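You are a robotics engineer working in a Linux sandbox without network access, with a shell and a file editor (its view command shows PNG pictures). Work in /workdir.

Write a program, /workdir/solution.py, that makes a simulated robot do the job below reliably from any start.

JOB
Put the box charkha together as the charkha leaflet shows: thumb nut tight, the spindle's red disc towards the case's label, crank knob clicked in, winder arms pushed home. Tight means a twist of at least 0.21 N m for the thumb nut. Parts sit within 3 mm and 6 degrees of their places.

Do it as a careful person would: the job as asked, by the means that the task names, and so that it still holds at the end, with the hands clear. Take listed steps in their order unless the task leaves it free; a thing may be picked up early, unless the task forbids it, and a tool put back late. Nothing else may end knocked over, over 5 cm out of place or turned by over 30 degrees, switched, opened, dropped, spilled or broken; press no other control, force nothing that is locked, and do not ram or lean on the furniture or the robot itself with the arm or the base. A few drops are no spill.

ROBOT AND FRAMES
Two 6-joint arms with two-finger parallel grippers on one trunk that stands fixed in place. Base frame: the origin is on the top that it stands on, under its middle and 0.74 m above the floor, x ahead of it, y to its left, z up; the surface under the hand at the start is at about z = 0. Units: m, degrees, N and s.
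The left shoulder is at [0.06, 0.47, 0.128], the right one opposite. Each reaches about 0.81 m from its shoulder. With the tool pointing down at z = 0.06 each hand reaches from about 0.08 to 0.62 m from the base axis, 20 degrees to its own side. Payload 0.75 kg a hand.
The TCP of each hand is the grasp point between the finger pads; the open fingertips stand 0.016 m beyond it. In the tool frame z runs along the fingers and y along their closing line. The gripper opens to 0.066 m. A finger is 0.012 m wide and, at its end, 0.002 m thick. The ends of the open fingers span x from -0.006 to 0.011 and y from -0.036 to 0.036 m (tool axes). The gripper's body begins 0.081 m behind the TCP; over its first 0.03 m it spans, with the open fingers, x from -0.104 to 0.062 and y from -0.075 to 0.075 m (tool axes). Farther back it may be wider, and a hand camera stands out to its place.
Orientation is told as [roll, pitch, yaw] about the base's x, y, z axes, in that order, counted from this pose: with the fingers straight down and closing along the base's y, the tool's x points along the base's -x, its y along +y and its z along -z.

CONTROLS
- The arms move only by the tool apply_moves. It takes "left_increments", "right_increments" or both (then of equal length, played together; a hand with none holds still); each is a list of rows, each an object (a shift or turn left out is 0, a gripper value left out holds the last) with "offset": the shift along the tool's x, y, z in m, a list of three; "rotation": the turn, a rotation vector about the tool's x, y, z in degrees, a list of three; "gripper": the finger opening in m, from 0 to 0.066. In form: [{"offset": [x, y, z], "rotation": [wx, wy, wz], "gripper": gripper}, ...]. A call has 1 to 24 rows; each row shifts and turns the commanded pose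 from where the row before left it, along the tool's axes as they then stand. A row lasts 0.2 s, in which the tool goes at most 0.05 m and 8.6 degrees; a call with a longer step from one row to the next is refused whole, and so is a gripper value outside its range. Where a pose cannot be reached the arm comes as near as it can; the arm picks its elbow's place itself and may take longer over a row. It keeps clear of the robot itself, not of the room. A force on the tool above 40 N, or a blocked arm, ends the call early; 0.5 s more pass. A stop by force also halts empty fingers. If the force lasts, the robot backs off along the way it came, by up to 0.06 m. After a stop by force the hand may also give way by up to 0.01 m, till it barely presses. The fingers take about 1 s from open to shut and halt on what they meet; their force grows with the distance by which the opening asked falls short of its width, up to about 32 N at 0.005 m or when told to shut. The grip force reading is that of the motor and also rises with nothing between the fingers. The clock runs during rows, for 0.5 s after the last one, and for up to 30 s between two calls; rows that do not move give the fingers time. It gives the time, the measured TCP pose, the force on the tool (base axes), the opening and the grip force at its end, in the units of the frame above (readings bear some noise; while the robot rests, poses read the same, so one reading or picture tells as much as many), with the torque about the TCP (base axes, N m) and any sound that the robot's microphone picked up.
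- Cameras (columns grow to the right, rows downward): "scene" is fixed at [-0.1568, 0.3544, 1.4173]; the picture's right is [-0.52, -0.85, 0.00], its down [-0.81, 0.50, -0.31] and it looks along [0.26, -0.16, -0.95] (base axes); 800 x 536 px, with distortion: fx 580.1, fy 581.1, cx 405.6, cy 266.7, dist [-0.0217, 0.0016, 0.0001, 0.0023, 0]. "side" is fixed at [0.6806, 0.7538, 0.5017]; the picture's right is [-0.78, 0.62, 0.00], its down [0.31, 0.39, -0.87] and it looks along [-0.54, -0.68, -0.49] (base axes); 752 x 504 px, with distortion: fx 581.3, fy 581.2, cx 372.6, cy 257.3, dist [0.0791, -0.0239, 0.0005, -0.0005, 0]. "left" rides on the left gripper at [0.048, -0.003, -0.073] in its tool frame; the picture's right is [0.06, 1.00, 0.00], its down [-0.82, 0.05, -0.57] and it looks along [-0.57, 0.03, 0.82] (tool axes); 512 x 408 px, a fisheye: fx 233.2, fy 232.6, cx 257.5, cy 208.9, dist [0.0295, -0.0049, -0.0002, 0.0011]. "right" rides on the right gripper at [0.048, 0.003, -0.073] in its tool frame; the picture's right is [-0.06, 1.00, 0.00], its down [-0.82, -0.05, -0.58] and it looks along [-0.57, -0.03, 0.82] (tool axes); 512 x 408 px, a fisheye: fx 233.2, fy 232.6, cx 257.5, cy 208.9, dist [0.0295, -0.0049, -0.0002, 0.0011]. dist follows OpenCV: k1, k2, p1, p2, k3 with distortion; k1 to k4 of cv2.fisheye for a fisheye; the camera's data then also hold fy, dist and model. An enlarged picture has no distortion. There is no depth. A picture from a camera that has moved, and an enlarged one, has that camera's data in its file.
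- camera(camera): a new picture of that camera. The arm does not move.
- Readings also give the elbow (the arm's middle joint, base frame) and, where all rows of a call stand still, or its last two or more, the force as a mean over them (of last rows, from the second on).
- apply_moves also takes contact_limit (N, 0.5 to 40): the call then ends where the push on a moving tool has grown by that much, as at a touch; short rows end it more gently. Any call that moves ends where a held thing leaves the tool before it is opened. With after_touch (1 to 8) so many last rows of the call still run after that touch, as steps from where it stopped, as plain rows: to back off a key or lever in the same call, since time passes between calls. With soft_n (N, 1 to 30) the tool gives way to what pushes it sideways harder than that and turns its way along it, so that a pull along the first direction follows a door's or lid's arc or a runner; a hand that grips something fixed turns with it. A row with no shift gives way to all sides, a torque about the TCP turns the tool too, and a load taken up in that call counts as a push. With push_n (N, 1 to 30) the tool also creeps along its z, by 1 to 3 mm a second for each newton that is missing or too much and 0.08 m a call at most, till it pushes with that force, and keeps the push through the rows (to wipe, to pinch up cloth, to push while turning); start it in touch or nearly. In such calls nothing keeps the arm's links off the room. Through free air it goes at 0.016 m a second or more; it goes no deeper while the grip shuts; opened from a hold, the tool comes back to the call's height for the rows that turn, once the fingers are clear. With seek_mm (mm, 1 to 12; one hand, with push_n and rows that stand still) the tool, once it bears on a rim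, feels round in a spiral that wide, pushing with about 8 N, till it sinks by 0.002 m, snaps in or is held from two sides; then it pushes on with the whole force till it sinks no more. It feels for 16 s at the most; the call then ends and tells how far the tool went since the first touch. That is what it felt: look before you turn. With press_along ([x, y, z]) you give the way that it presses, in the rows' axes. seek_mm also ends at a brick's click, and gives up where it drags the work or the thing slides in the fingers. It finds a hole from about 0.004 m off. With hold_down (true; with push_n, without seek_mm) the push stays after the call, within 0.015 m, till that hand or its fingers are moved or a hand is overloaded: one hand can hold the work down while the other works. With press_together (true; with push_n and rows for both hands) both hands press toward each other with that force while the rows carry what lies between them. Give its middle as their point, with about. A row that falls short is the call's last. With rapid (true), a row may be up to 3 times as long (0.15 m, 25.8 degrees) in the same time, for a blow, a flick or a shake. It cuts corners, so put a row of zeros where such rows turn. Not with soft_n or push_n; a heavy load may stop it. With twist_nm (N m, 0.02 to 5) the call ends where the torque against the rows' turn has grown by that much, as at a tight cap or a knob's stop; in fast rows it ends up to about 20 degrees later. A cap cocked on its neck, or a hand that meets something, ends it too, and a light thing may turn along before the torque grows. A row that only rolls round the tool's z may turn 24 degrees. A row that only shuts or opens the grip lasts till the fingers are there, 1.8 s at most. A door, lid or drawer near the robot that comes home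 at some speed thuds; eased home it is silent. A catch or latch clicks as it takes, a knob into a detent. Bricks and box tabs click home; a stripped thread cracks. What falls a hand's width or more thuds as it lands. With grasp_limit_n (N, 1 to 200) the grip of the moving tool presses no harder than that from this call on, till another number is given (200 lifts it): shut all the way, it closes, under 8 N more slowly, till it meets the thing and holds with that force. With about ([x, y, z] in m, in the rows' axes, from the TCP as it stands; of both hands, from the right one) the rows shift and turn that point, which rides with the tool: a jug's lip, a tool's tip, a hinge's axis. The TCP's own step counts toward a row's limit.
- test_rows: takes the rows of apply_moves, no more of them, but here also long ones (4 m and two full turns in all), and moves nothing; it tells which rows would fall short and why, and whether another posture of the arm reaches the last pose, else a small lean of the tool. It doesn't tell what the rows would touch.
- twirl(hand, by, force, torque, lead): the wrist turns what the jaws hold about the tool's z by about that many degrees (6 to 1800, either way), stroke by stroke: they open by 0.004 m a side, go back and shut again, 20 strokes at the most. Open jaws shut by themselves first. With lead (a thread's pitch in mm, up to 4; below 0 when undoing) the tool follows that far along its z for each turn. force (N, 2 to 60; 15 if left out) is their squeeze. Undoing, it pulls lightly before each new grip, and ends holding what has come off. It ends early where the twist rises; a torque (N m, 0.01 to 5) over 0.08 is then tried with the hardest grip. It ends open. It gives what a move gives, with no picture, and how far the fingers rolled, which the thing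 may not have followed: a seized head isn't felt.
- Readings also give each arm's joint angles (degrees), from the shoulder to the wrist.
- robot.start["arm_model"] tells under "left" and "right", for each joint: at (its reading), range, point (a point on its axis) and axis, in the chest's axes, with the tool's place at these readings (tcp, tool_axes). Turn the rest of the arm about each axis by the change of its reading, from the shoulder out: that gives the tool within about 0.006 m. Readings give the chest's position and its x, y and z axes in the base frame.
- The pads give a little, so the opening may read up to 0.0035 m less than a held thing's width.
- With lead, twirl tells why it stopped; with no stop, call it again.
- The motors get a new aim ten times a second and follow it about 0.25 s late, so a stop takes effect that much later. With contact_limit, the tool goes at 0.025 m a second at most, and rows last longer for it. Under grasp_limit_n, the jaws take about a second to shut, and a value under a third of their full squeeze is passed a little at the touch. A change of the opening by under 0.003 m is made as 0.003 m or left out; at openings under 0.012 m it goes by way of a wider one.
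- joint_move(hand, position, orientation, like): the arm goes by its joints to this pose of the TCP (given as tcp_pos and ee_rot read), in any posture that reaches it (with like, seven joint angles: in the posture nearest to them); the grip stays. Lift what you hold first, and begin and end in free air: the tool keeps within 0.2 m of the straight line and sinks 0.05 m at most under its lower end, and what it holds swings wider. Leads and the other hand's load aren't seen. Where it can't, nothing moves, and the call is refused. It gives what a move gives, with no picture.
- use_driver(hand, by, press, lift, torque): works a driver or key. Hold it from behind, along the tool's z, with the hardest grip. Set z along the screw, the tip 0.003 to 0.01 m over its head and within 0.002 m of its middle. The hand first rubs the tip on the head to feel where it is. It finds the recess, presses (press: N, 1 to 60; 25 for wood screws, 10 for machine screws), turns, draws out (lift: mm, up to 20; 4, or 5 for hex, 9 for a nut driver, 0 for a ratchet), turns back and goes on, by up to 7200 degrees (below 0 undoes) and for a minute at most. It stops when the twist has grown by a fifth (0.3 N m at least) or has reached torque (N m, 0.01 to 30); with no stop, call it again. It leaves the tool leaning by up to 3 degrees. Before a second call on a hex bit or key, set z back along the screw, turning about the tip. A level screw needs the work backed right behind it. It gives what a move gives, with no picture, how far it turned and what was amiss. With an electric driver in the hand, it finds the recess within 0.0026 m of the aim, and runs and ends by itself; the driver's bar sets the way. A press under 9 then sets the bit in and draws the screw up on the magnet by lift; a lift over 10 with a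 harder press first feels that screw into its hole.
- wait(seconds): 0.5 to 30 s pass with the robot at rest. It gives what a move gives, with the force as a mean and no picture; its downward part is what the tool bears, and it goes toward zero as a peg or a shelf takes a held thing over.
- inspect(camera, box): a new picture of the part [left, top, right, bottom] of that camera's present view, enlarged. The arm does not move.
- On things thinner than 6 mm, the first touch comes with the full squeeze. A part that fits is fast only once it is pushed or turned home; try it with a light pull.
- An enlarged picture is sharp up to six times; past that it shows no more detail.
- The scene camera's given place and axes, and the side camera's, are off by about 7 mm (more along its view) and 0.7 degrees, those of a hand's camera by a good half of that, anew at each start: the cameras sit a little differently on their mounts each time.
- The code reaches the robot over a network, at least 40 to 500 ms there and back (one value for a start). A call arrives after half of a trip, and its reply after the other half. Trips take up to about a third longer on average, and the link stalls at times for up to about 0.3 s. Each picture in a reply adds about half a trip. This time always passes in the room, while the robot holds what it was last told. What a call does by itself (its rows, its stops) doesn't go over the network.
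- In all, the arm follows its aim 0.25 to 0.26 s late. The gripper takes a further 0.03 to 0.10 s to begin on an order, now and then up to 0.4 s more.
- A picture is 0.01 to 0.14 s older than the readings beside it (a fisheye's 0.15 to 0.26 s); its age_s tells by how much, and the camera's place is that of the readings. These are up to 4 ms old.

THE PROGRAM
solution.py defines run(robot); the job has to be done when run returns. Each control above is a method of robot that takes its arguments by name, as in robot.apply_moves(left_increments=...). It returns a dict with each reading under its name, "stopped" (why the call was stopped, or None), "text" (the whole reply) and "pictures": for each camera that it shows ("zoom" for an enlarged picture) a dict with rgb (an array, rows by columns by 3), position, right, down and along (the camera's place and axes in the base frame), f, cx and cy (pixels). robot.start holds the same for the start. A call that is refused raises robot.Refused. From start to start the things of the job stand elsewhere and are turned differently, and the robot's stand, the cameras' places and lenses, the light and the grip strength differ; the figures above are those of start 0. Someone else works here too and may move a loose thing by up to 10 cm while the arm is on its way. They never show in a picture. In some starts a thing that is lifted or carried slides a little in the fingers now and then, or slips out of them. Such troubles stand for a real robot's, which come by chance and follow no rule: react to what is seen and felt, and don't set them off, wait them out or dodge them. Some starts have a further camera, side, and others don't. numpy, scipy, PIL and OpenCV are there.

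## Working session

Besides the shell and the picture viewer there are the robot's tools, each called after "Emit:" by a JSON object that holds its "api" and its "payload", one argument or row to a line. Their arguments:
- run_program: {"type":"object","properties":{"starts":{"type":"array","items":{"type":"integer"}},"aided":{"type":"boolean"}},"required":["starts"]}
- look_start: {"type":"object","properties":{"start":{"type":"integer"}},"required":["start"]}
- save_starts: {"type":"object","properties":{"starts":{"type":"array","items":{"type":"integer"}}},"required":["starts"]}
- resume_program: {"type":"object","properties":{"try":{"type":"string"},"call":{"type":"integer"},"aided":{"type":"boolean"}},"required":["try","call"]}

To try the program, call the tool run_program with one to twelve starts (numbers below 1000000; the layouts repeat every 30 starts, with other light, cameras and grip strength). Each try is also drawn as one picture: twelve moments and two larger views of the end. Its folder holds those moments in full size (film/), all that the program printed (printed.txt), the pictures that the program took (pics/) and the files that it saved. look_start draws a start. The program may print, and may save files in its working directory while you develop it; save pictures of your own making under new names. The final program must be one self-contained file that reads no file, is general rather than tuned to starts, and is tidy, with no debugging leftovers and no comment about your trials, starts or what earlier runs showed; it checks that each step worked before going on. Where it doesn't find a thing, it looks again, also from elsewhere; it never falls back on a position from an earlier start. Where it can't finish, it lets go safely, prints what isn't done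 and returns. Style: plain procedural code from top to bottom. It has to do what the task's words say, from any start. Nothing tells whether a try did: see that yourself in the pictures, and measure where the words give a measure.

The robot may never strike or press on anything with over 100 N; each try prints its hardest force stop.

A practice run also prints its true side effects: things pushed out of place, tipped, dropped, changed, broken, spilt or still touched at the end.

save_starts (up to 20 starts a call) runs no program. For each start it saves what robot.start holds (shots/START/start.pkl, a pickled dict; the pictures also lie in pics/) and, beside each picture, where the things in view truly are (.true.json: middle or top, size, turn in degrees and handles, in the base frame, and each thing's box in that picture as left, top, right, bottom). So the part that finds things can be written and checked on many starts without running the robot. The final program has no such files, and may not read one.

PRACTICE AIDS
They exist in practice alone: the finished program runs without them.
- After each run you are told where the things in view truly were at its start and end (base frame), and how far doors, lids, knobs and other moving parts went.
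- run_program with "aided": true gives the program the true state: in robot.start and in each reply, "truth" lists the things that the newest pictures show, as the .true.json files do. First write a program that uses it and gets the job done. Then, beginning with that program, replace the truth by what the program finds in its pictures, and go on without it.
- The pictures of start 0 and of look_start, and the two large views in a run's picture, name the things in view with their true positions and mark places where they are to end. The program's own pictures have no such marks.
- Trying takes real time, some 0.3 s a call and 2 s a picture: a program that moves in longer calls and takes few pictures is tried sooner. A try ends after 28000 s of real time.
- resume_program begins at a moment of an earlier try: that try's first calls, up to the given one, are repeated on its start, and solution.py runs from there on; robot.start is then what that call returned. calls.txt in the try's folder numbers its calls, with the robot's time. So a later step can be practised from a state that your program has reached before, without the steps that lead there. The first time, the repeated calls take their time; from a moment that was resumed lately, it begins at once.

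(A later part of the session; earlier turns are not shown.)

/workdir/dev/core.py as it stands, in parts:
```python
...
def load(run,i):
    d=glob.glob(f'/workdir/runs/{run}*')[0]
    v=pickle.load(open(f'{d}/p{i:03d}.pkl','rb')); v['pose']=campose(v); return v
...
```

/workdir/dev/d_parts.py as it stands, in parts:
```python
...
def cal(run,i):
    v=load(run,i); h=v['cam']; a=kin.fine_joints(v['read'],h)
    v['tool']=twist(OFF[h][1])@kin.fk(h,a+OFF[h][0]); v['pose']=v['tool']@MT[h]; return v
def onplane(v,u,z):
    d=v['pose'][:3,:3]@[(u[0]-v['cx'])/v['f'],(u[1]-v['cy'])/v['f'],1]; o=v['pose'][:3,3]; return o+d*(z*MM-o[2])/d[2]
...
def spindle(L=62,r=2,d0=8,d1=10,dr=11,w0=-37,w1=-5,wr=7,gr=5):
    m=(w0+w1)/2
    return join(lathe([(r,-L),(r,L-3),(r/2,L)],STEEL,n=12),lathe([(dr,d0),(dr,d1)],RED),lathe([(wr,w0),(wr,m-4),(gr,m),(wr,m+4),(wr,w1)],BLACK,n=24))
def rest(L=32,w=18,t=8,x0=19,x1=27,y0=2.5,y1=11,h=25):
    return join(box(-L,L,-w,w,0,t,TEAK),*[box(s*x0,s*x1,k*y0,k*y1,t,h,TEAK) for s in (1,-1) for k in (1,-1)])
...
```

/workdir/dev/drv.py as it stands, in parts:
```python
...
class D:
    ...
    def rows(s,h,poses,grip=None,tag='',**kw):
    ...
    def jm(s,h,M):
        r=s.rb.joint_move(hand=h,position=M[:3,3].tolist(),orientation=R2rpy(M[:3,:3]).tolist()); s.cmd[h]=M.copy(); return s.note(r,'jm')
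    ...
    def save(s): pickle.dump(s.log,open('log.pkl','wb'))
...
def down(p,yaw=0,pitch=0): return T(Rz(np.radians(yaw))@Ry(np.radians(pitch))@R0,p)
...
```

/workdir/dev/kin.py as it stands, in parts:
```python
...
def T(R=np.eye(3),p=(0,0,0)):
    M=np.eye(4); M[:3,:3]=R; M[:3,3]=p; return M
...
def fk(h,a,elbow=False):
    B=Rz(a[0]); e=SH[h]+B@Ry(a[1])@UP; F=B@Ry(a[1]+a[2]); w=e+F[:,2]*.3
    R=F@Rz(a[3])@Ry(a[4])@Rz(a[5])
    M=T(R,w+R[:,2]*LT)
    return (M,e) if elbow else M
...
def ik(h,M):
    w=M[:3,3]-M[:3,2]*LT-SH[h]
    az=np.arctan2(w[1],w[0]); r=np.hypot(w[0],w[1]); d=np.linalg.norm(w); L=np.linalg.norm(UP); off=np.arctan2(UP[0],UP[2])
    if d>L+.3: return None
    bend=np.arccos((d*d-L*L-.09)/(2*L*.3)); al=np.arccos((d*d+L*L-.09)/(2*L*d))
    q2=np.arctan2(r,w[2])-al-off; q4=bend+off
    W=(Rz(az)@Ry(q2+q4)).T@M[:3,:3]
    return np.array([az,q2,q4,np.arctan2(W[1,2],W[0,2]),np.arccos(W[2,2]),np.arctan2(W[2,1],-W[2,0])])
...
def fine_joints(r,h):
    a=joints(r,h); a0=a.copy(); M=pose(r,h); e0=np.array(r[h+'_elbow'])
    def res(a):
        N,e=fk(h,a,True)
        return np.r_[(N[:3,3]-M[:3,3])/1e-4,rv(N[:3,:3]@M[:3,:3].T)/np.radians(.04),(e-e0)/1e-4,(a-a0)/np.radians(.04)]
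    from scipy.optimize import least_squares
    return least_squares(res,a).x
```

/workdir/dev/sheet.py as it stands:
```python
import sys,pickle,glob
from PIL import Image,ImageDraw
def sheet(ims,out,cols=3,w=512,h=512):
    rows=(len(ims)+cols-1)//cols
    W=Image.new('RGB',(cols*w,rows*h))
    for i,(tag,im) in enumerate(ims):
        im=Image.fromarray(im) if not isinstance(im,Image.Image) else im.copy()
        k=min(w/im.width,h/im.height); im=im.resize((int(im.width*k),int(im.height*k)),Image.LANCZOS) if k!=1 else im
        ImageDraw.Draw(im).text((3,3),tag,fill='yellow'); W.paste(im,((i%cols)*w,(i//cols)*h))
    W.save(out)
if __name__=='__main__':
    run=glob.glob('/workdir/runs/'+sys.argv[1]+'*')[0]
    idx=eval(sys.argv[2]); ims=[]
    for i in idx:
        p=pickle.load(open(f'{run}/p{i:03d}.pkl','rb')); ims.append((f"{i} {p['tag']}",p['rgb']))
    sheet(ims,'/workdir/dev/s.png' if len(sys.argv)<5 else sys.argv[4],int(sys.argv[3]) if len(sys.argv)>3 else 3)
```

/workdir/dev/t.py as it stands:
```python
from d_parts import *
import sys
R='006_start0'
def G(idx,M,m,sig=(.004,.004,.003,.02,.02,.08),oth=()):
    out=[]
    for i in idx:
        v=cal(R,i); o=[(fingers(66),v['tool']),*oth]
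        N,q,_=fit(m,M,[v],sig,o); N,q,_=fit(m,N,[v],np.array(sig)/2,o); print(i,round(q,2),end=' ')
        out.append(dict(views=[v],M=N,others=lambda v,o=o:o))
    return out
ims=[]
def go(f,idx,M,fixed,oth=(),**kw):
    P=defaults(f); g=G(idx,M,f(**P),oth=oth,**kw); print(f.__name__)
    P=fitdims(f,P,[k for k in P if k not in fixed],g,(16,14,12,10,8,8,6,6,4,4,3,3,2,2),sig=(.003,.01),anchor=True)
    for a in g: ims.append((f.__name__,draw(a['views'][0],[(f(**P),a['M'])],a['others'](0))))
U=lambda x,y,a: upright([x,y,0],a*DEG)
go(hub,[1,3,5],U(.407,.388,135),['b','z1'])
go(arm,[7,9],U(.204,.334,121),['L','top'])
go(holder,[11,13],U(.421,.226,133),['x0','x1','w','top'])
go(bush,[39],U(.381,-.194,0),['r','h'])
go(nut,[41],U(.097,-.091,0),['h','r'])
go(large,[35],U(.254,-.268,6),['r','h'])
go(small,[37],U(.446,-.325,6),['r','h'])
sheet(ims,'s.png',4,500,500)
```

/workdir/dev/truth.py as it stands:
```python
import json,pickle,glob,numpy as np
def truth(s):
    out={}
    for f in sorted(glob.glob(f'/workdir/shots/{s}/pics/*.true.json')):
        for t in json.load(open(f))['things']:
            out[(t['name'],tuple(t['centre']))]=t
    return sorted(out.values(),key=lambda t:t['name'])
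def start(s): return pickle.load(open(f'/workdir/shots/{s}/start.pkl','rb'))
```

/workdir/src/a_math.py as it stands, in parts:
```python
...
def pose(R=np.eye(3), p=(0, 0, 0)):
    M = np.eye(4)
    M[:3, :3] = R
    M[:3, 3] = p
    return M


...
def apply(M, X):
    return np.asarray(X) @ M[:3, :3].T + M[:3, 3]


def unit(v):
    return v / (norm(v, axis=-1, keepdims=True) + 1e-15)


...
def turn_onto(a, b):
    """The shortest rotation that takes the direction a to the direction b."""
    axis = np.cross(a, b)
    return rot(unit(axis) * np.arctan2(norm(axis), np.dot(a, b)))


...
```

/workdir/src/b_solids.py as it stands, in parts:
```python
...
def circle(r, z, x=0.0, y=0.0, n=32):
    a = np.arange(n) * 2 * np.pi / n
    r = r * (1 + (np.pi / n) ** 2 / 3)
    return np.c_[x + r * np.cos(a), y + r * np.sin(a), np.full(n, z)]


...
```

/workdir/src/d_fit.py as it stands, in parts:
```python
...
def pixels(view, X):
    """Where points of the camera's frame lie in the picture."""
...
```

View /workdir/dev/s.png

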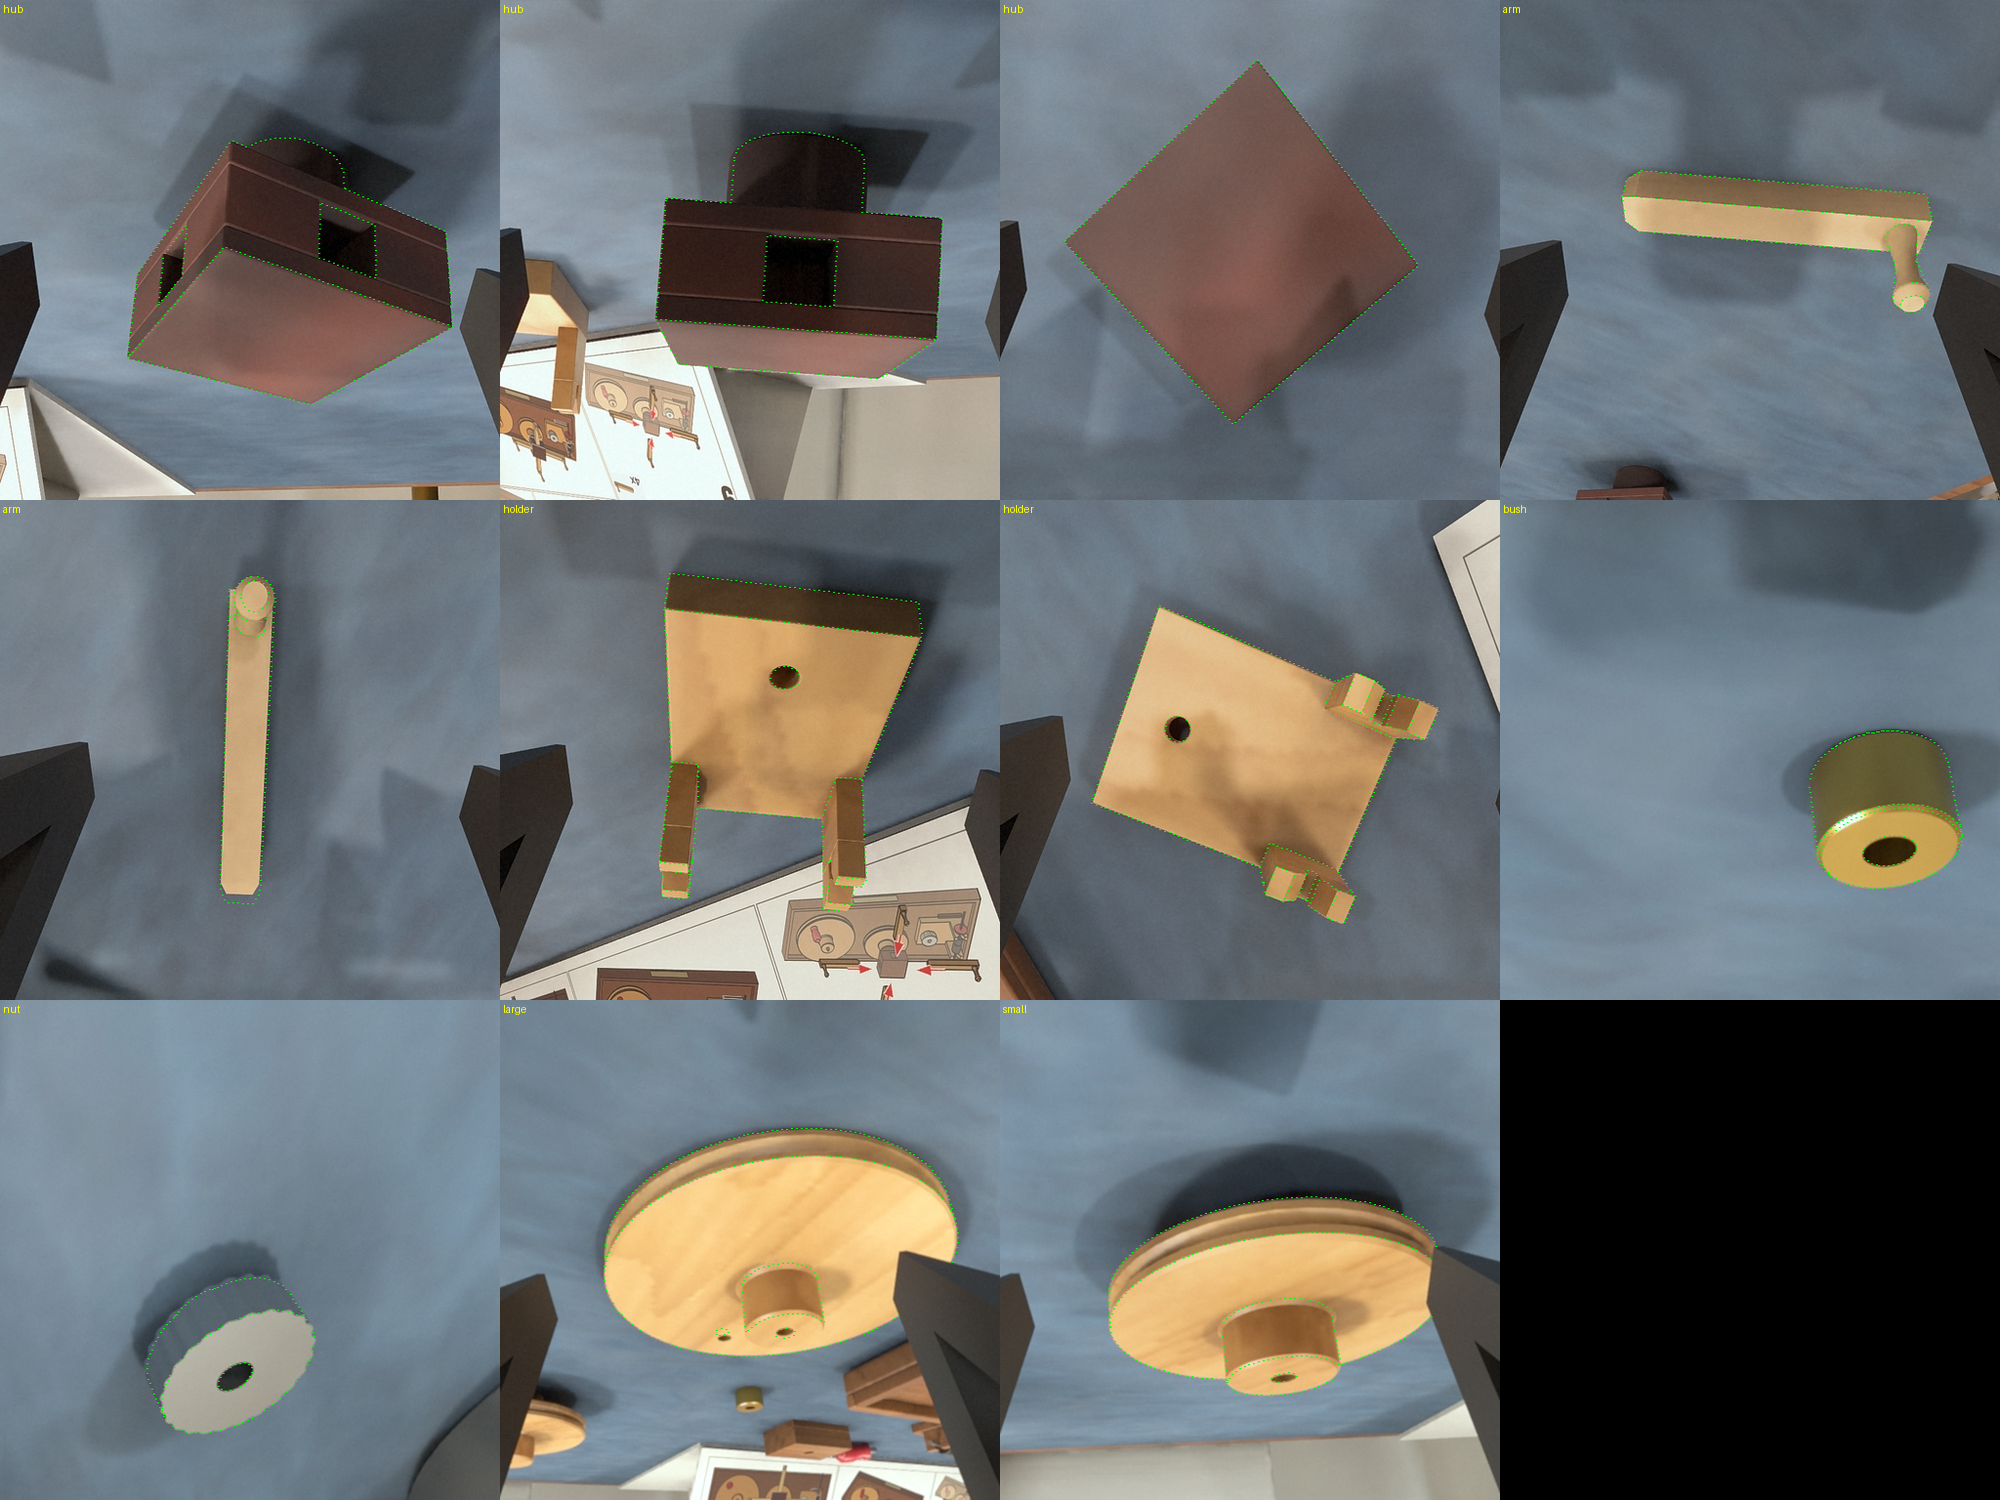

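```bash
cd /workdir/dev; cat > t2.py <<'E'
exec(open('t.py').read().split('go(hub')[0])
np.set_printoptions(precision=1,suppress=True)
v=cal(R,25); tip=onplane(v,(853-512,143),7); head=onplane(v,(765-512,300),9); print(tip*1e3,head*1e3)
d=unit(head-tip); d[2]=.07; d=unit(d)
Mk=pose(turn_onto(UP,d),tip)
go(knob,[25,21,23],Mk,['h'],sig=(.003,.003,.003,.08,.08,1e-4))
v=cal(R,21); tip=onplane(v,(2000-1536,739-512),21); disc=onplane(v,(1854-1536,765-512),21); v=cal(R,23); end=onplane(v,(190,390),21); tip2=onplane(v,(472,24),21); print(tip*1e3,tip2*1e3,disc*1e3,end*1e3,norm(tip-disc),norm(tip2-end))
d=unit(tip2-end); Ms=pose(turn_onto(UP,d),tip2-d*.062)
Mr=U(.388,.023,-101)
go(rest,[21,23],Mr,['L','w','h'],oth=[(spindle(),Ms)])
go(spindle,[21,23],Ms,['L'],oth=[(rest(),Mr)],sig=(.003,.003,.003,.03,.03,1e-4))
sheet(ims,'s.png',4,500,500)
E
python3 t2.py
```

```text
[452.3   3.9   7. ] [468.1 -31.8   9. ]
25 0.64 21 0.78 23 0.8 knob
pr=2.93(0.05) pc=0.31(0.15) pz=1.99(1.00) z0=10.46(0.16) r0=7.87(0.07) z1=12.45(0.41) r1=6.27(0.10) z2=18.23(0.42) r2=8.92(0.10) z3=30.58(0.56) r3=8.47(0.11) z4=37.39(0.35) r4=5.33(0.38)
inliers [0.7 0.8 0.8]
[402.2 103.   21. ] [402.6 104.8  21. ] [393.   60.1  21. ] [378.5 -14.2  21. ] 0.04383262356891335 0.12144647667341417
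21 0.57 23 0.55 rest
t=7.56(0.08) x0=20.94(0.15) x1=28.79(0.13) y0=2.39(0.16) y1=9.94(0.06)
inliers [0.8 0.8]
21 0.42 23 0.46 spindle
r=1.55(0.02) d0=7.36(0.42) d1=10.14(0.40) dr=11.02(0.15) w0=-37.14(0.67) w1=-4.53(0.59) wr=6.49(0.08) gr=5.30(0.39)
inliers [0.7 0.5]
```

View /workdir/dev/s.png

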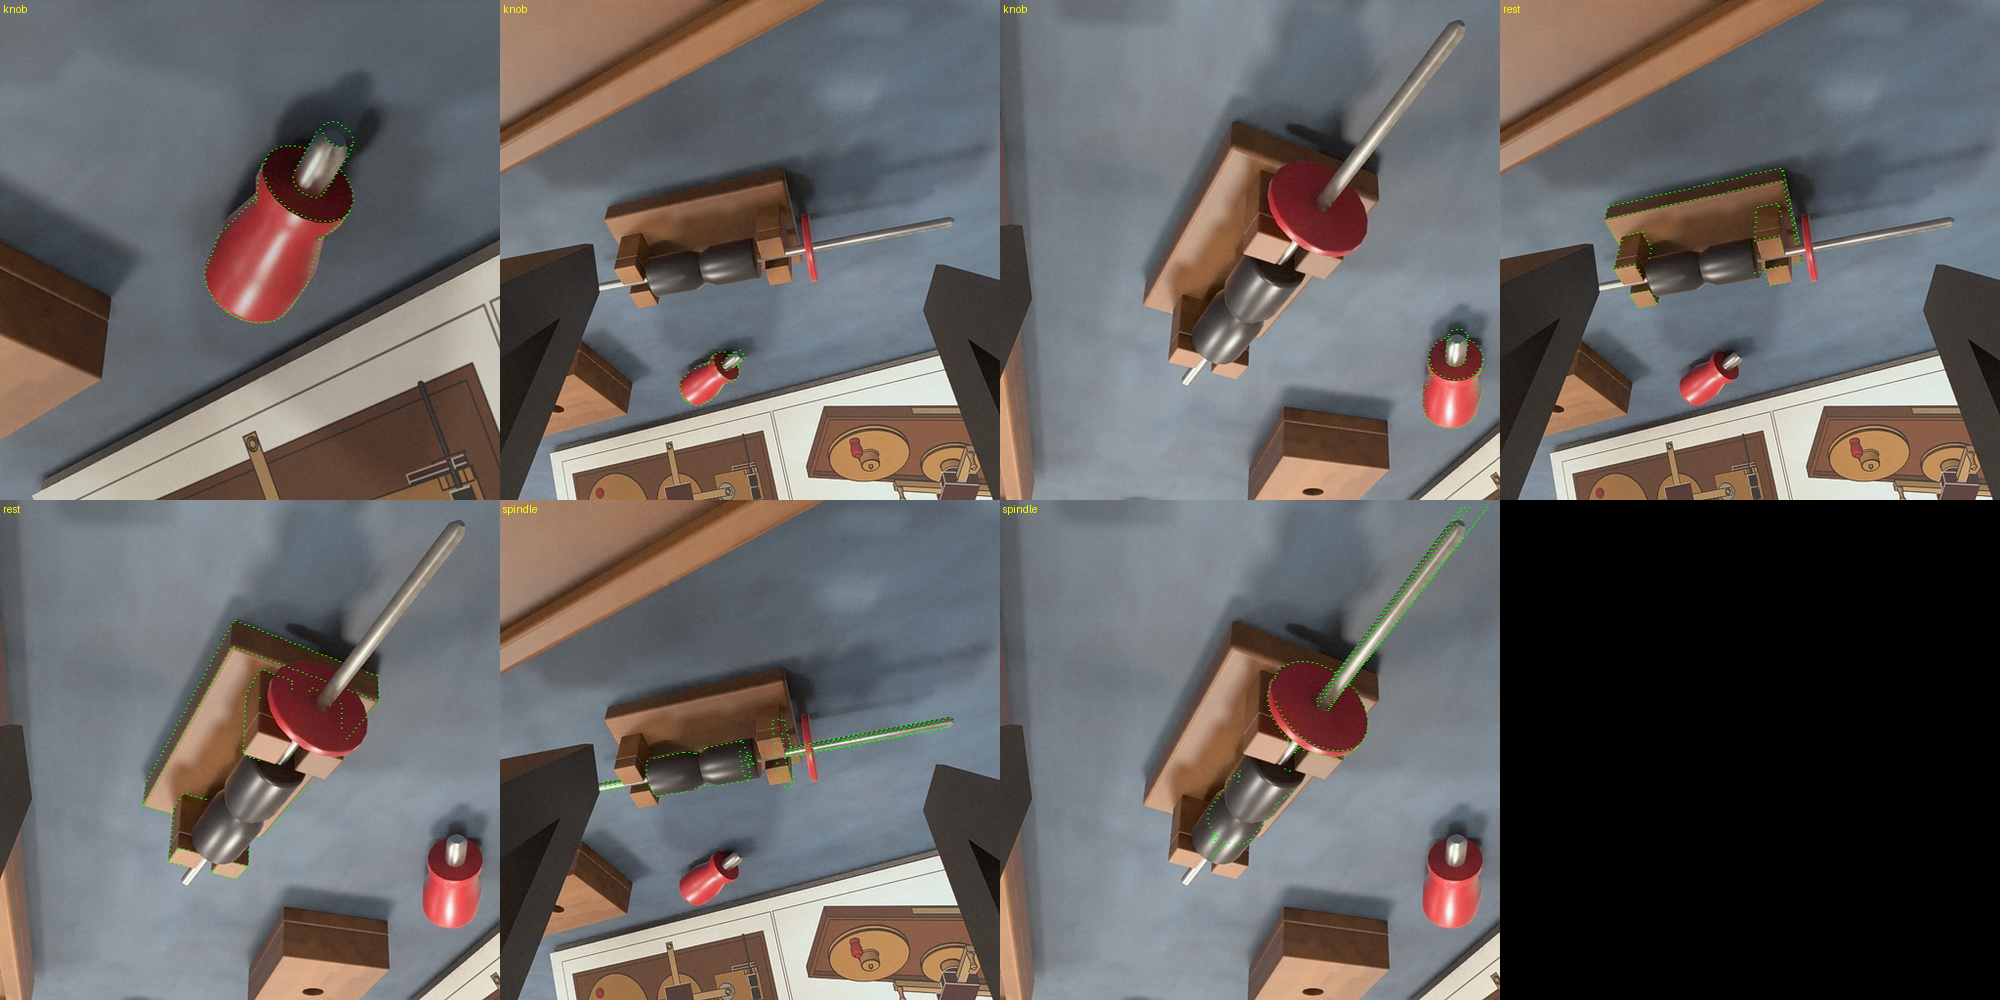

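```bash
cd /workdir/dev; cat > t2.py <<'E'
from d_parts import *
v=cal('006_start0',21)
im=(255*(v['rgb']/255.)**.7).astype(np.uint8)[150:350,80:480]
im=cv2.resize(im,None,fx=4,fy=4,interpolation=cv2.INTER_CUBIC)
a=np.array([.4024,.1039,.021]); b=np.array([.3785,-.0142,.021]); d=unit(a-b); c=np.array([.388,.023,.021]); c=b+d*((c-b)@d)
for t in range(-44,86,2):
    for z,col in ((21,(0,255,0)),):
        p=c+d*t*MM; p[2]=z*MM
        u=(pixels(v,apply(inv(v['pose']),p))-[80,150]+.5)*4-.5
        cv2.circle(im,tuple(u.round().astype(int)),3 if t%10==0 else 1,col,-1)
        if t%10==0: cv2.putText(im,str(t),tuple((u+[0,-8]).astype(int)),0,.5,(255,255,0))
Image.fromarray(im).save('s.png')
E
python3 t2.py
```

```text
(no output)
```

View /workdir/dev/s.png

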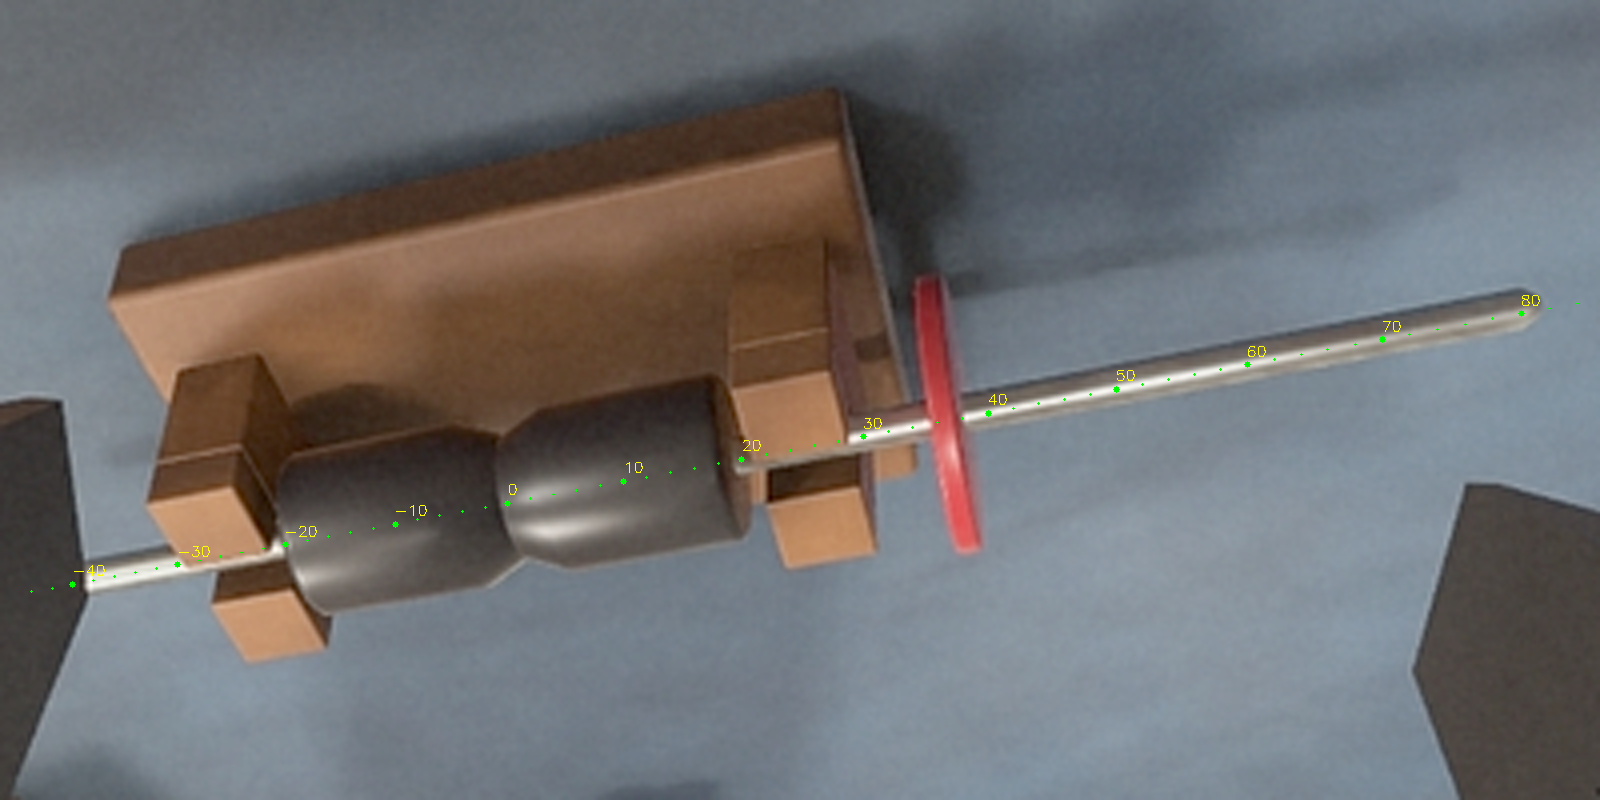

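```bash
cd /workdir; cat > solution.py <<'E'
import sys; sys.path.insert(0,'/workdir/dev')
from drv import *
def run(robot):
    d=D(robot); h='left'
    d.jm('right',down([.25,-.35,.25]))
    rng=np.random.default_rng(1)
    dl=np.radians([.3,.65,.5,.25,.25,.45])
    for pi,P in enumerate(([.25,.14,.11],[.30,.0,.13])):
      M0=down(P,-30); d.jm(h,M0)
      for var in ('v3','j1','j2','j3','j6','e5'):
        for k in range(7):
            M=T(p=rng.normal(0,.001,3))@M0; a=ik(h,M)
            sg=np.sign(ik(h,T(p=[0,0,-.01])@M)-a); sg[[0,3,5]]=1
            if var=='v3':
                P_=[T(p=[0,0,z])@M for z in (.012,.024,.024,.016,.008,0,0)]
            else:
                w={'j1':[1,1,0,0],'j2':[1,1,.5,0,0],'j3':[1,1,.67,.33,0,0],'j6':[1,1,.83,.67,.5,.33,.17,0,0],'e5':[1,1,.55,.3,.15,.06,0,0]}[var]
                P_=[fk(h,a-sg*dl*4*x) for x in w]
            d.rows(h,P_,tag=f'{pi}{var}')
            d.rows(h,[T(p=[0,0,-z])@M for z in (.002,.004,.006,.006)],tag=f'{pi}{var}d')
    d.save()
E
```

```text
(no output)
```

Emit:
{"api": "run_program", "payload": {
  "starts": [7,19]
}}

```text
start 7: the program ran to its end; ended at 296 s after 171 calls; force stops 0; side effects: none; picture: runs/009_start7/film.png
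truly, at the start (base frame, m): brass bush middle [0.333, -0.242, 0.006], turned 48.0 degrees; brass bush middle [0.465, -0.026, 0.006], turned -18.0 degrees; large wheel middle [0.093, -0.268, 0.016], turned 164.0 degrees; small wheel middle [0.504, -0.317, 0.02], turned 152.0 degrees; spindle holder middle [0.402, 0.204, 0.023], turned 11.0 degrees; spindle middle [0.423, 0.063, 0.021], turned -158.0 degrees; winder hub middle [0.481, 0.391, 0.021], turned 8.0 degrees; winder arm middle [0.095, 0.164, 0.02], turned -133.0 degrees; winder arm middle [0.105, 0.269, 0.02], turned -134.0 degrees; winder arm middle [0.281, 0.384, 0.02], turned -20.0 degrees; winder arm middle [0.114, 0.002, 0.02], turned 129.0 degrees; crank knob middle [0.438, -0.138, 0.009], turned 0.0 degrees; thumb nut middle [0.37, -0.055, 0.009], turned 141.0 degrees; spindle rest middle [0.431, 0.045, 0.013], turned -68.0 degrees; charkha case middle [0.25, 0.03, 0.043], turned -90.0 degrees; charkha leaflet middle [0.592, 0.055, 0.133], turned -89.0 degrees
truly, at the end (base frame, m): brass bush middle [0.333, -0.242, 0.006], turned 48.0 degrees; brass bush middle [0.465, -0.026, 0.006], turned -18.0 degrees; large wheel middle [0.093, -0.268, 0.016], turned 164.0 degrees; small wheel middle [0.504, -0.317, 0.02], turned 152.0 degrees; spindle holder middle [0.402, 0.204, 0.023], turned 11.0 degrees; spindle middle [0.423, 0.063, 0.021], turned -158.0 degrees; winder hub middle [0.481, 0.391, 0.021], turned 8.0 degrees; winder arm middle [0.095, 0.164, 0.02], turned -133.0 degrees; winder arm middle [0.105, 0.269, 0.02], turned -134.0 degrees; winder arm middle [0.281, 0.384, 0.02], turned -20.0 degrees; winder arm middle [0.114, 0.002, 0.02], turned 129.0 degrees; crank knob middle [0.438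, -0.138, 0.009], turned 0.0 degrees; thumb nut middle [0.37, -0.055, 0.009], turned 141.0 degrees; charkha case middle [0.25, 0.03, 0.043], turned -90.0 degrees; spindle rest middle [0.431, 0.045, 0.013], turned -68.0 degrees; knob block middle [0.44, -0.095, 0.01], turned -90.0 degrees

start 19: the program ran to its end; ended at 323 s after 171 calls; force stops 0; side effects: none; picture: runs/009_start19/film.png
truly, at the start (base frame, m): brass bush middle [0.156, 0.067, 0.006], turned 5.0 degrees; brass bush middle [0.557, -0.274, 0.006], turned -142.0 degrees; large wheel middle [0.227, -0.232, 0.016], turned 164.0 degrees; small wheel middle [0.44, -0.216, 0.02], turned -86.0 degrees; spindle holder middle [0.455, 0.231, 0.023], turned -64.0 degrees; spindle middle [0.462, 0.094, 0.021], turned -163.0 degrees; winder hub middle [0.472, 0.37, 0.021], turned 146.0 degrees; winder arm middle [0.203, 0.4, 0.02], turned 25.0 degrees; winder arm middle [0.299, 0.362, 0.02], turned -107.0 degrees; winder arm middle [0.123, 0.224, 0.02], turned -138.0 degrees; winder arm middle [0.357, 0.349, 0.02], turned 89.0 degrees; crank knob middle [0.401, -0.125, 0.009], turned -155.0 degrees; thumb nut middle [0.451, -0.113, 0.009], turned -146.0 degrees; knob block middle [0.49, -0.045, 0.01], turned -90.0 degrees; charkha case middle [0.3, 0.08, 0.043], turned -90.0 degrees; spindle rest middle [0.469, 0.075, 0.013], turned -73.0 degrees
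truly, at the end (base frame, m): brass bush middle [0.156, 0.067, 0.006], turned 5.0 degrees; brass bush middle [0.557, -0.274, 0.006], turned -142.0 degrees; large wheel middle [0.227, -0.232, 0.016], turned 164.0 degrees; small wheel middle [0.44, -0.216, 0.02], turned -86.0 degrees; spindle holder middle [0.455, 0.231, 0.023], turned -64.0 degrees; spindle middle [0.462, 0.094, 0.021], turned -163.0 degrees; winder hub middle [0.472, 0.37, 0.021], turned 146.0 degrees; winder arm middle [0.203, 0.4, 0.02], turned 25.0 degrees; winder arm middle [0.299, 0.362, 0.02], turned -107.0 degrees; winder arm middle [0.123, 0.224, 0.02], turned -138.0 degrees; winder arm middle [0.357, 0.349, 0.02], turned 89.0 degrees; crank knob middle [0.401, -0.125, 0.009], turned -155.0 degrees; thumb nut middle [0.451, -0.113, 0.009], turned -146.0 degrees; charkha case middle [0.3, 0.08, 0.043], turned -90.0 degrees; spindle rest middle [0.469, 0.075, 0.013], turned -73.0 degrees; knob block middle [0.49, -0.045, 0.01], turned -90.0 degrees
```

```bash
cd /workdir/dev; cat > fr3.py <<'E'
from core import *
np.set_printoptions(precision=2,suppress=True,linewidth=220)
h='left'
for s in (7,19):
  L=pickle.load(open(f'/workdir/runs/009_start{s}/log.pkl','rb'))
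  for t0 in dict.fromkeys(t for t,_,_ in L if t!='jm'):
    if t0.endswith('d'): continue
    o=[]
    for tt in (t0,t0+'d'):
      X=np.array([np.degrees(kin.ik(h,c[h])-kin.fine_joints(r,h)) for t,r,c in L if t==tt])
      E=np.array([(kin.pose(r,h)[:3,3]-c[h][:3,3])*1e3 for t,r,c in L if t==tt])
      o+=[tt,E.mean(0),E.std(0)]+([X.mean(0),X.std(0)] if tt==t0 else [])
    print(s,*o)
E
python3 fr3.py
```

```text
7 0v3 [ 0.12  0.92 -2.46] [0.6  0.49 0.38] [-0.08 -0.33 -0.05 -0.01 -0.11  0.03] [0.09 0.12 0.12 0.02 0.07 0.09] 0v3d [ 0.05  0.93 -2.65] [0.4  0.52 0.37]
7 0j1 [-2.36 -0.6  -3.23] [0.76 0.69 1.19] [ 0.23 -0.39 -0.14  0.24  0.06  0.04] [0.13 0.23 0.12 0.06 0.17 0.11] 0j1d [-2.09  0.02 -2.92] [0.96 0.7  0.65]
7 0j2 [-2.46 -0.15 -2.79] [0.37 0.67 0.25] [ 0.28 -0.3  -0.16  0.1  -0.04  0.2 ] [0.06 0.07 0.12 0.1  0.07 0.11] 0j2d [-2.33  0.   -2.49] [0.56 0.26 0.41]
7 0j3 [-3.18 -0.2  -3.01] [0.79 0.97 0.92] [ 0.37 -0.27 -0.24  0.11 -0.02  0.27] [0.15 0.12 0.22 0.08 0.09 0.24] 0j3d [-2.72 -0.19 -2.69] [0.43 0.66 0.25]
7 0j6 [-2.81 -0.66 -2.01] [0.29 0.54 0.36] [ 0.33 -0.28 -0.03  0.17 -0.16  0.26] [0.07 0.11 0.18 0.06 0.17 0.05] 0j6d [-2.82 -0.07 -2.32] [0.42 0.36 0.32]
7 0e5 [-2.85 -0.52 -2.18] [0.48 0.53 0.58] [ 0.36 -0.3  -0.04  0.09 -0.19  0.28] [0.1  0.09 0.16 0.09 0.16 0.16] 0e5d [-2.75 -0.05 -2.13] [0.42 0.49 0.38]
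7 1v3 [ 0.99  1.7  -9.11] [0.89 0.79 2.17] [-0.23 -0.92 -0.12  0.11 -0.17 -0.21] [0.12 0.08 0.35 0.02 0.21 0.09] 1v3d [ 0.9   1.5  -8.51] [0.82 0.42 0.94]
7 1j1 [-2.72  0.42 -6.12] [1.2  1.15 1.34] [ 0.18 -0.23 -0.76  0.14  0.32  0.13] [0.09 0.38 0.8  0.12 0.47 0.09] 1j1d [-2.49  0.62 -6.79] [1.09 1.2  1.02]
7 1j2 [-2.18 -0.25 -5.57] [1.1  0.47 0.77] [ 0.17 -0.59 -0.02  0.15 -0.2   0.09] [0.13 0.25 0.44 0.14 0.29 0.18] 1j2d [-2.15  0.14 -6.46] [1.09 0.6  1.54]
7 1j3 [-3.04 -0.25 -6.14] [0.36 0.51 1.47] [ 0.24 -0.59 -0.13  0.16 -0.2   0.14] [0.04 0.15 0.22 0.09 0.17 0.07] 1j3d [-2.77 -0.29 -5.68] [0.45 0.37 1.07]
7 1j6 [-3.55  0.03 -4.95] [0.44 0.77 1.55] [ 0.3  -0.52 -0.03  0.1  -0.44  0.25] [0.08 0.2  0.21 0.13 0.23 0.18] 1j6d [-3.24  0.06 -5.66] [0.7  0.47 1.04]
7 1e5 [-3.95 -0.15 -5.35] [0.39 0.7  1.34] [ 0.35 -0.42 -0.29  0.1  -0.17  0.26] [0.08 0.23 0.25 0.08 0.21 0.18] 1e5d [-3.64 -0.15 -5.25] [0.33 0.58 1.16]
19 0v3 [ 0.17  1.21 -2.55] [0.69 0.18 0.52] [-0.2  -0.42  0.05  0.17 -0.3   0.  ] [0.09 0.03 0.11 0.02 0.11 0.11] 0v3d [ 0.1   1.38 -2.56] [0.52 0.2  0.32]
19 0j1 [-2.98  0.   -2.6 ] [0.89 0.57 1.13] [ 0.27 -0.16 -0.32  0.24  0.08  0.2 ] [0.13 0.17 0.17 0.09 0.18 0.21] 0j1d [-2.55 -0.1  -2.36] [0.93 0.4  0.48]
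19 0j2 [-2.74 -0.38 -2.72] [0.86 0.87 0.65] [ 0.34 -0.25 -0.21  0.09  0.05  0.27] [0.09 0.15 0.19 0.11 0.09 0.18] 0j2d [-2.44 -0.24 -2.19] [0.74 0.39 0.36]
19 0j3 [-2.95 -0.62 -2.38] [0.52 0.39 0.64] [ 0.38 -0.26 -0.1   0.1  -0.09  0.41] [0.07 0.11 0.21 0.04 0.19 0.08] 0j3d [-2.78 -0.57 -2.32] [0.37 0.34 0.55]
19 0j6 [-2.7  -0.83 -2.11] [0.44 0.52 0.27] [ 0.36 -0.34  0.03  0.1  -0.19  0.31] [0.12 0.06 0.09 0.08 0.13 0.2 ] 0j6d [-2.55 -0.68 -2.29] [0.41 0.66 0.38]
19 0e5 [-3.27 -0.57 -1.78] [0.34 0.42 0.56] [ 0.44 -0.18 -0.1   0.06 -0.16  0.4 ] [0.11 0.07 0.08 0.12 0.11 0.14] 0e5d [-3.   -0.35 -1.6 ] [0.53 0.51 0.61]
19 1v3 [ 0.48  1.51 -8.13] [0.98 0.54 2.16] [-0.12 -0.76 -0.21 -0.01 -0.1  -0.01] [0.1  0.13 0.24 0.04 0.13 0.09] 1v3d [ 0.32  1.61 -7.93] [0.92 0.53 1.7 ]
19 1j1 [-3.02 -0.38 -5.75] [0.97 0.69 0.8 ] [ 0.27 -0.44 -0.31  0.1   0.03  0.29] [0.11 0.21 0.32 0.06 0.25 0.14] 1j1d [-2.76 -0.31 -5.95] [0.72 0.64 0.98]
19 1j2 [-3.47 -0.33 -4.49] [0.87 0.84 0.95] [ 0.33 -0.34 -0.26  0.04 -0.1   0.37] [0.13 0.21 0.35 0.08 0.22 0.14] 1j2d [-3.29 -0.15 -5.39] [0.81 0.59 0.77]
19 1j3 [-2.83 -0.66 -4.67] [0.73 0.47 1.05] [ 0.23 -0.6   0.17  0.19 -0.37  0.13] [0.12 0.1  0.23 0.12 0.14 0.16] 1j3d [-2.47 -0.47 -5.75] [0.69 0.74 1.15]
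19 1j6 [-4.17 -0.84 -4.7 ] [0.57 0.41 0.9 ] [ 0.42 -0.54  0.05  0.08 -0.38  0.42] [0.08 0.15 0.18 0.08 0.1  0.18] 1j6d [-3.88 -0.78 -4.97] [0.38 0.47 0.45]
19 1e5 [-4.68 -0.28 -5.2 ] [0.43 0.9  1.22] [ 0.41 -0.44 -0.22  0.16 -0.29  0.34] [0.07 0.18 0.22 0.07 0.27 0.11] 1e5d [-4.14 -0.42 -4.82] [0.47 0.64 1.09]
```

```bash
cd /workdir/dev; python3 -c "
from sheet import *
from truth import *
ims=[]
for s in (0,1,6):
    P=start(s)['pictures']
    for c in ('left','right','scene'): ims.append((f'{s} {c}',P[c]['rgb']))
sheet(ims,'s.png',3,600,410)
print({k:(v if k!='rgb' else 0) for k,v in P['left'].items()})
for s in (1,6): print([(t['name'],t['centre'][:2]) for t in truth(s)])
import numpy as np
D={}
for s in range(30):
    for t in truth(s): D.setdefault(t['name'],[]).append(t['centre'][:2])
for k,v in D.items(): print(k,len(v),np.min(v,0),np.max(v,0))
"
```

```text
{'position': array([0.2182, 0.3216, 0.4013]), 'right': array([-0.0586,  0.9983,  0.0092]), 'down': array([0.8249, 0.0433, 0.5635]), 'along': array([ 0.5622,  0.0406, -0.826 ]), 'f': 233.2, 'cx': 257.5, 'cy': 208.9, 'fy': 232.6, 'dist': array([ 0.0295, -0.0049, -0.0002,  0.0011]), 'model': 'fisheye', 'age_s': 0.198, 'rgb': 0}
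[('brass bush', [0.509, 0.169]), ('brass bush', [0.128, 0.151]), ('crank knob', [0.414, 0.094]), ('dobby lag', [0.335, -0.44]), ('dobby lag', [0.335, -0.384]), ('dobby lag', [0.335, -0.328]), ('large wheel', [0.152, -0.12]), ('small wheel', [0.379, -0.115]), ('spindle', [0.43, 0.204]), ('spindle holder', [0.445, 0.352]), ('thumb nut', [0.173, 0.087]), ('winder arm', [0.271, 0.469]), ('winder arm', [0.475, 0.578]), ('winder arm', [0.197, 0.544]), ('winder arm', [0.396, 0.603]), ('winder hub', [0.49, 0.479])]
[('brass bush', [0.091, 0.081]), ('brass bush', [0.419, -0.094]), ('crank knob', [0.403, 0.022]), ('dobby lag', [0.335, -0.484]), ('dobby lag', [0.335, -0.428]), ('dobby lag', [0.335, -0.54]), ('large wheel', [0.207, -0.211]), ('small wheel', [0.364, -0.244]), ('spindle', [0.466, 0.072]), ('spindle holder', [0.448, 0.264]), ('thumb nut', [0.166, 0.023]), ('winder arm', [0.553, 0.39]), ('winder arm', [0.316, 0.34]), ('winder arm', [0.215, 0.404]), ('winder arm', [0.512, 0.156]), ('winder hub', [0.433, 0.365])]
brass bush 60 [ 0.061 -0.338] [0.557 0.24 ]
charkha case 28 [0.25 0.03] [0.3  0.08]
crank knob 30 [ 0.143 -0.318] [0.515 0.19 ]
knob block 26 [ 0.391 -0.097] [ 0.49  -0.045]
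large wheel 30 [ 0.047 -0.308] [ 0.29 -0.12]
small wheel 30 [ 0.255 -0.332] [ 0.581 -0.115]
spindle 30 [0.374 0.018] [0.478 0.204]
spindle holder 30 [-0.001  0.149] [0.499 0.456]
spindle rest 28 [ 0.375 -0.002] [0.474 0.143]
thumb nut 30 [ 0.065 -0.369] [0.594 0.087]
winder arm 120 [ 0.011 -0.078] [0.575 0.603]
winder hub 30 [-0.001  0.206] [0.551 0.479]
dobby lag 6 [ 0.335 -0.54 ] [ 0.335 -0.328]
charkha leaflet 2 [0.589 0.03 ] [0.592 0.055]
```

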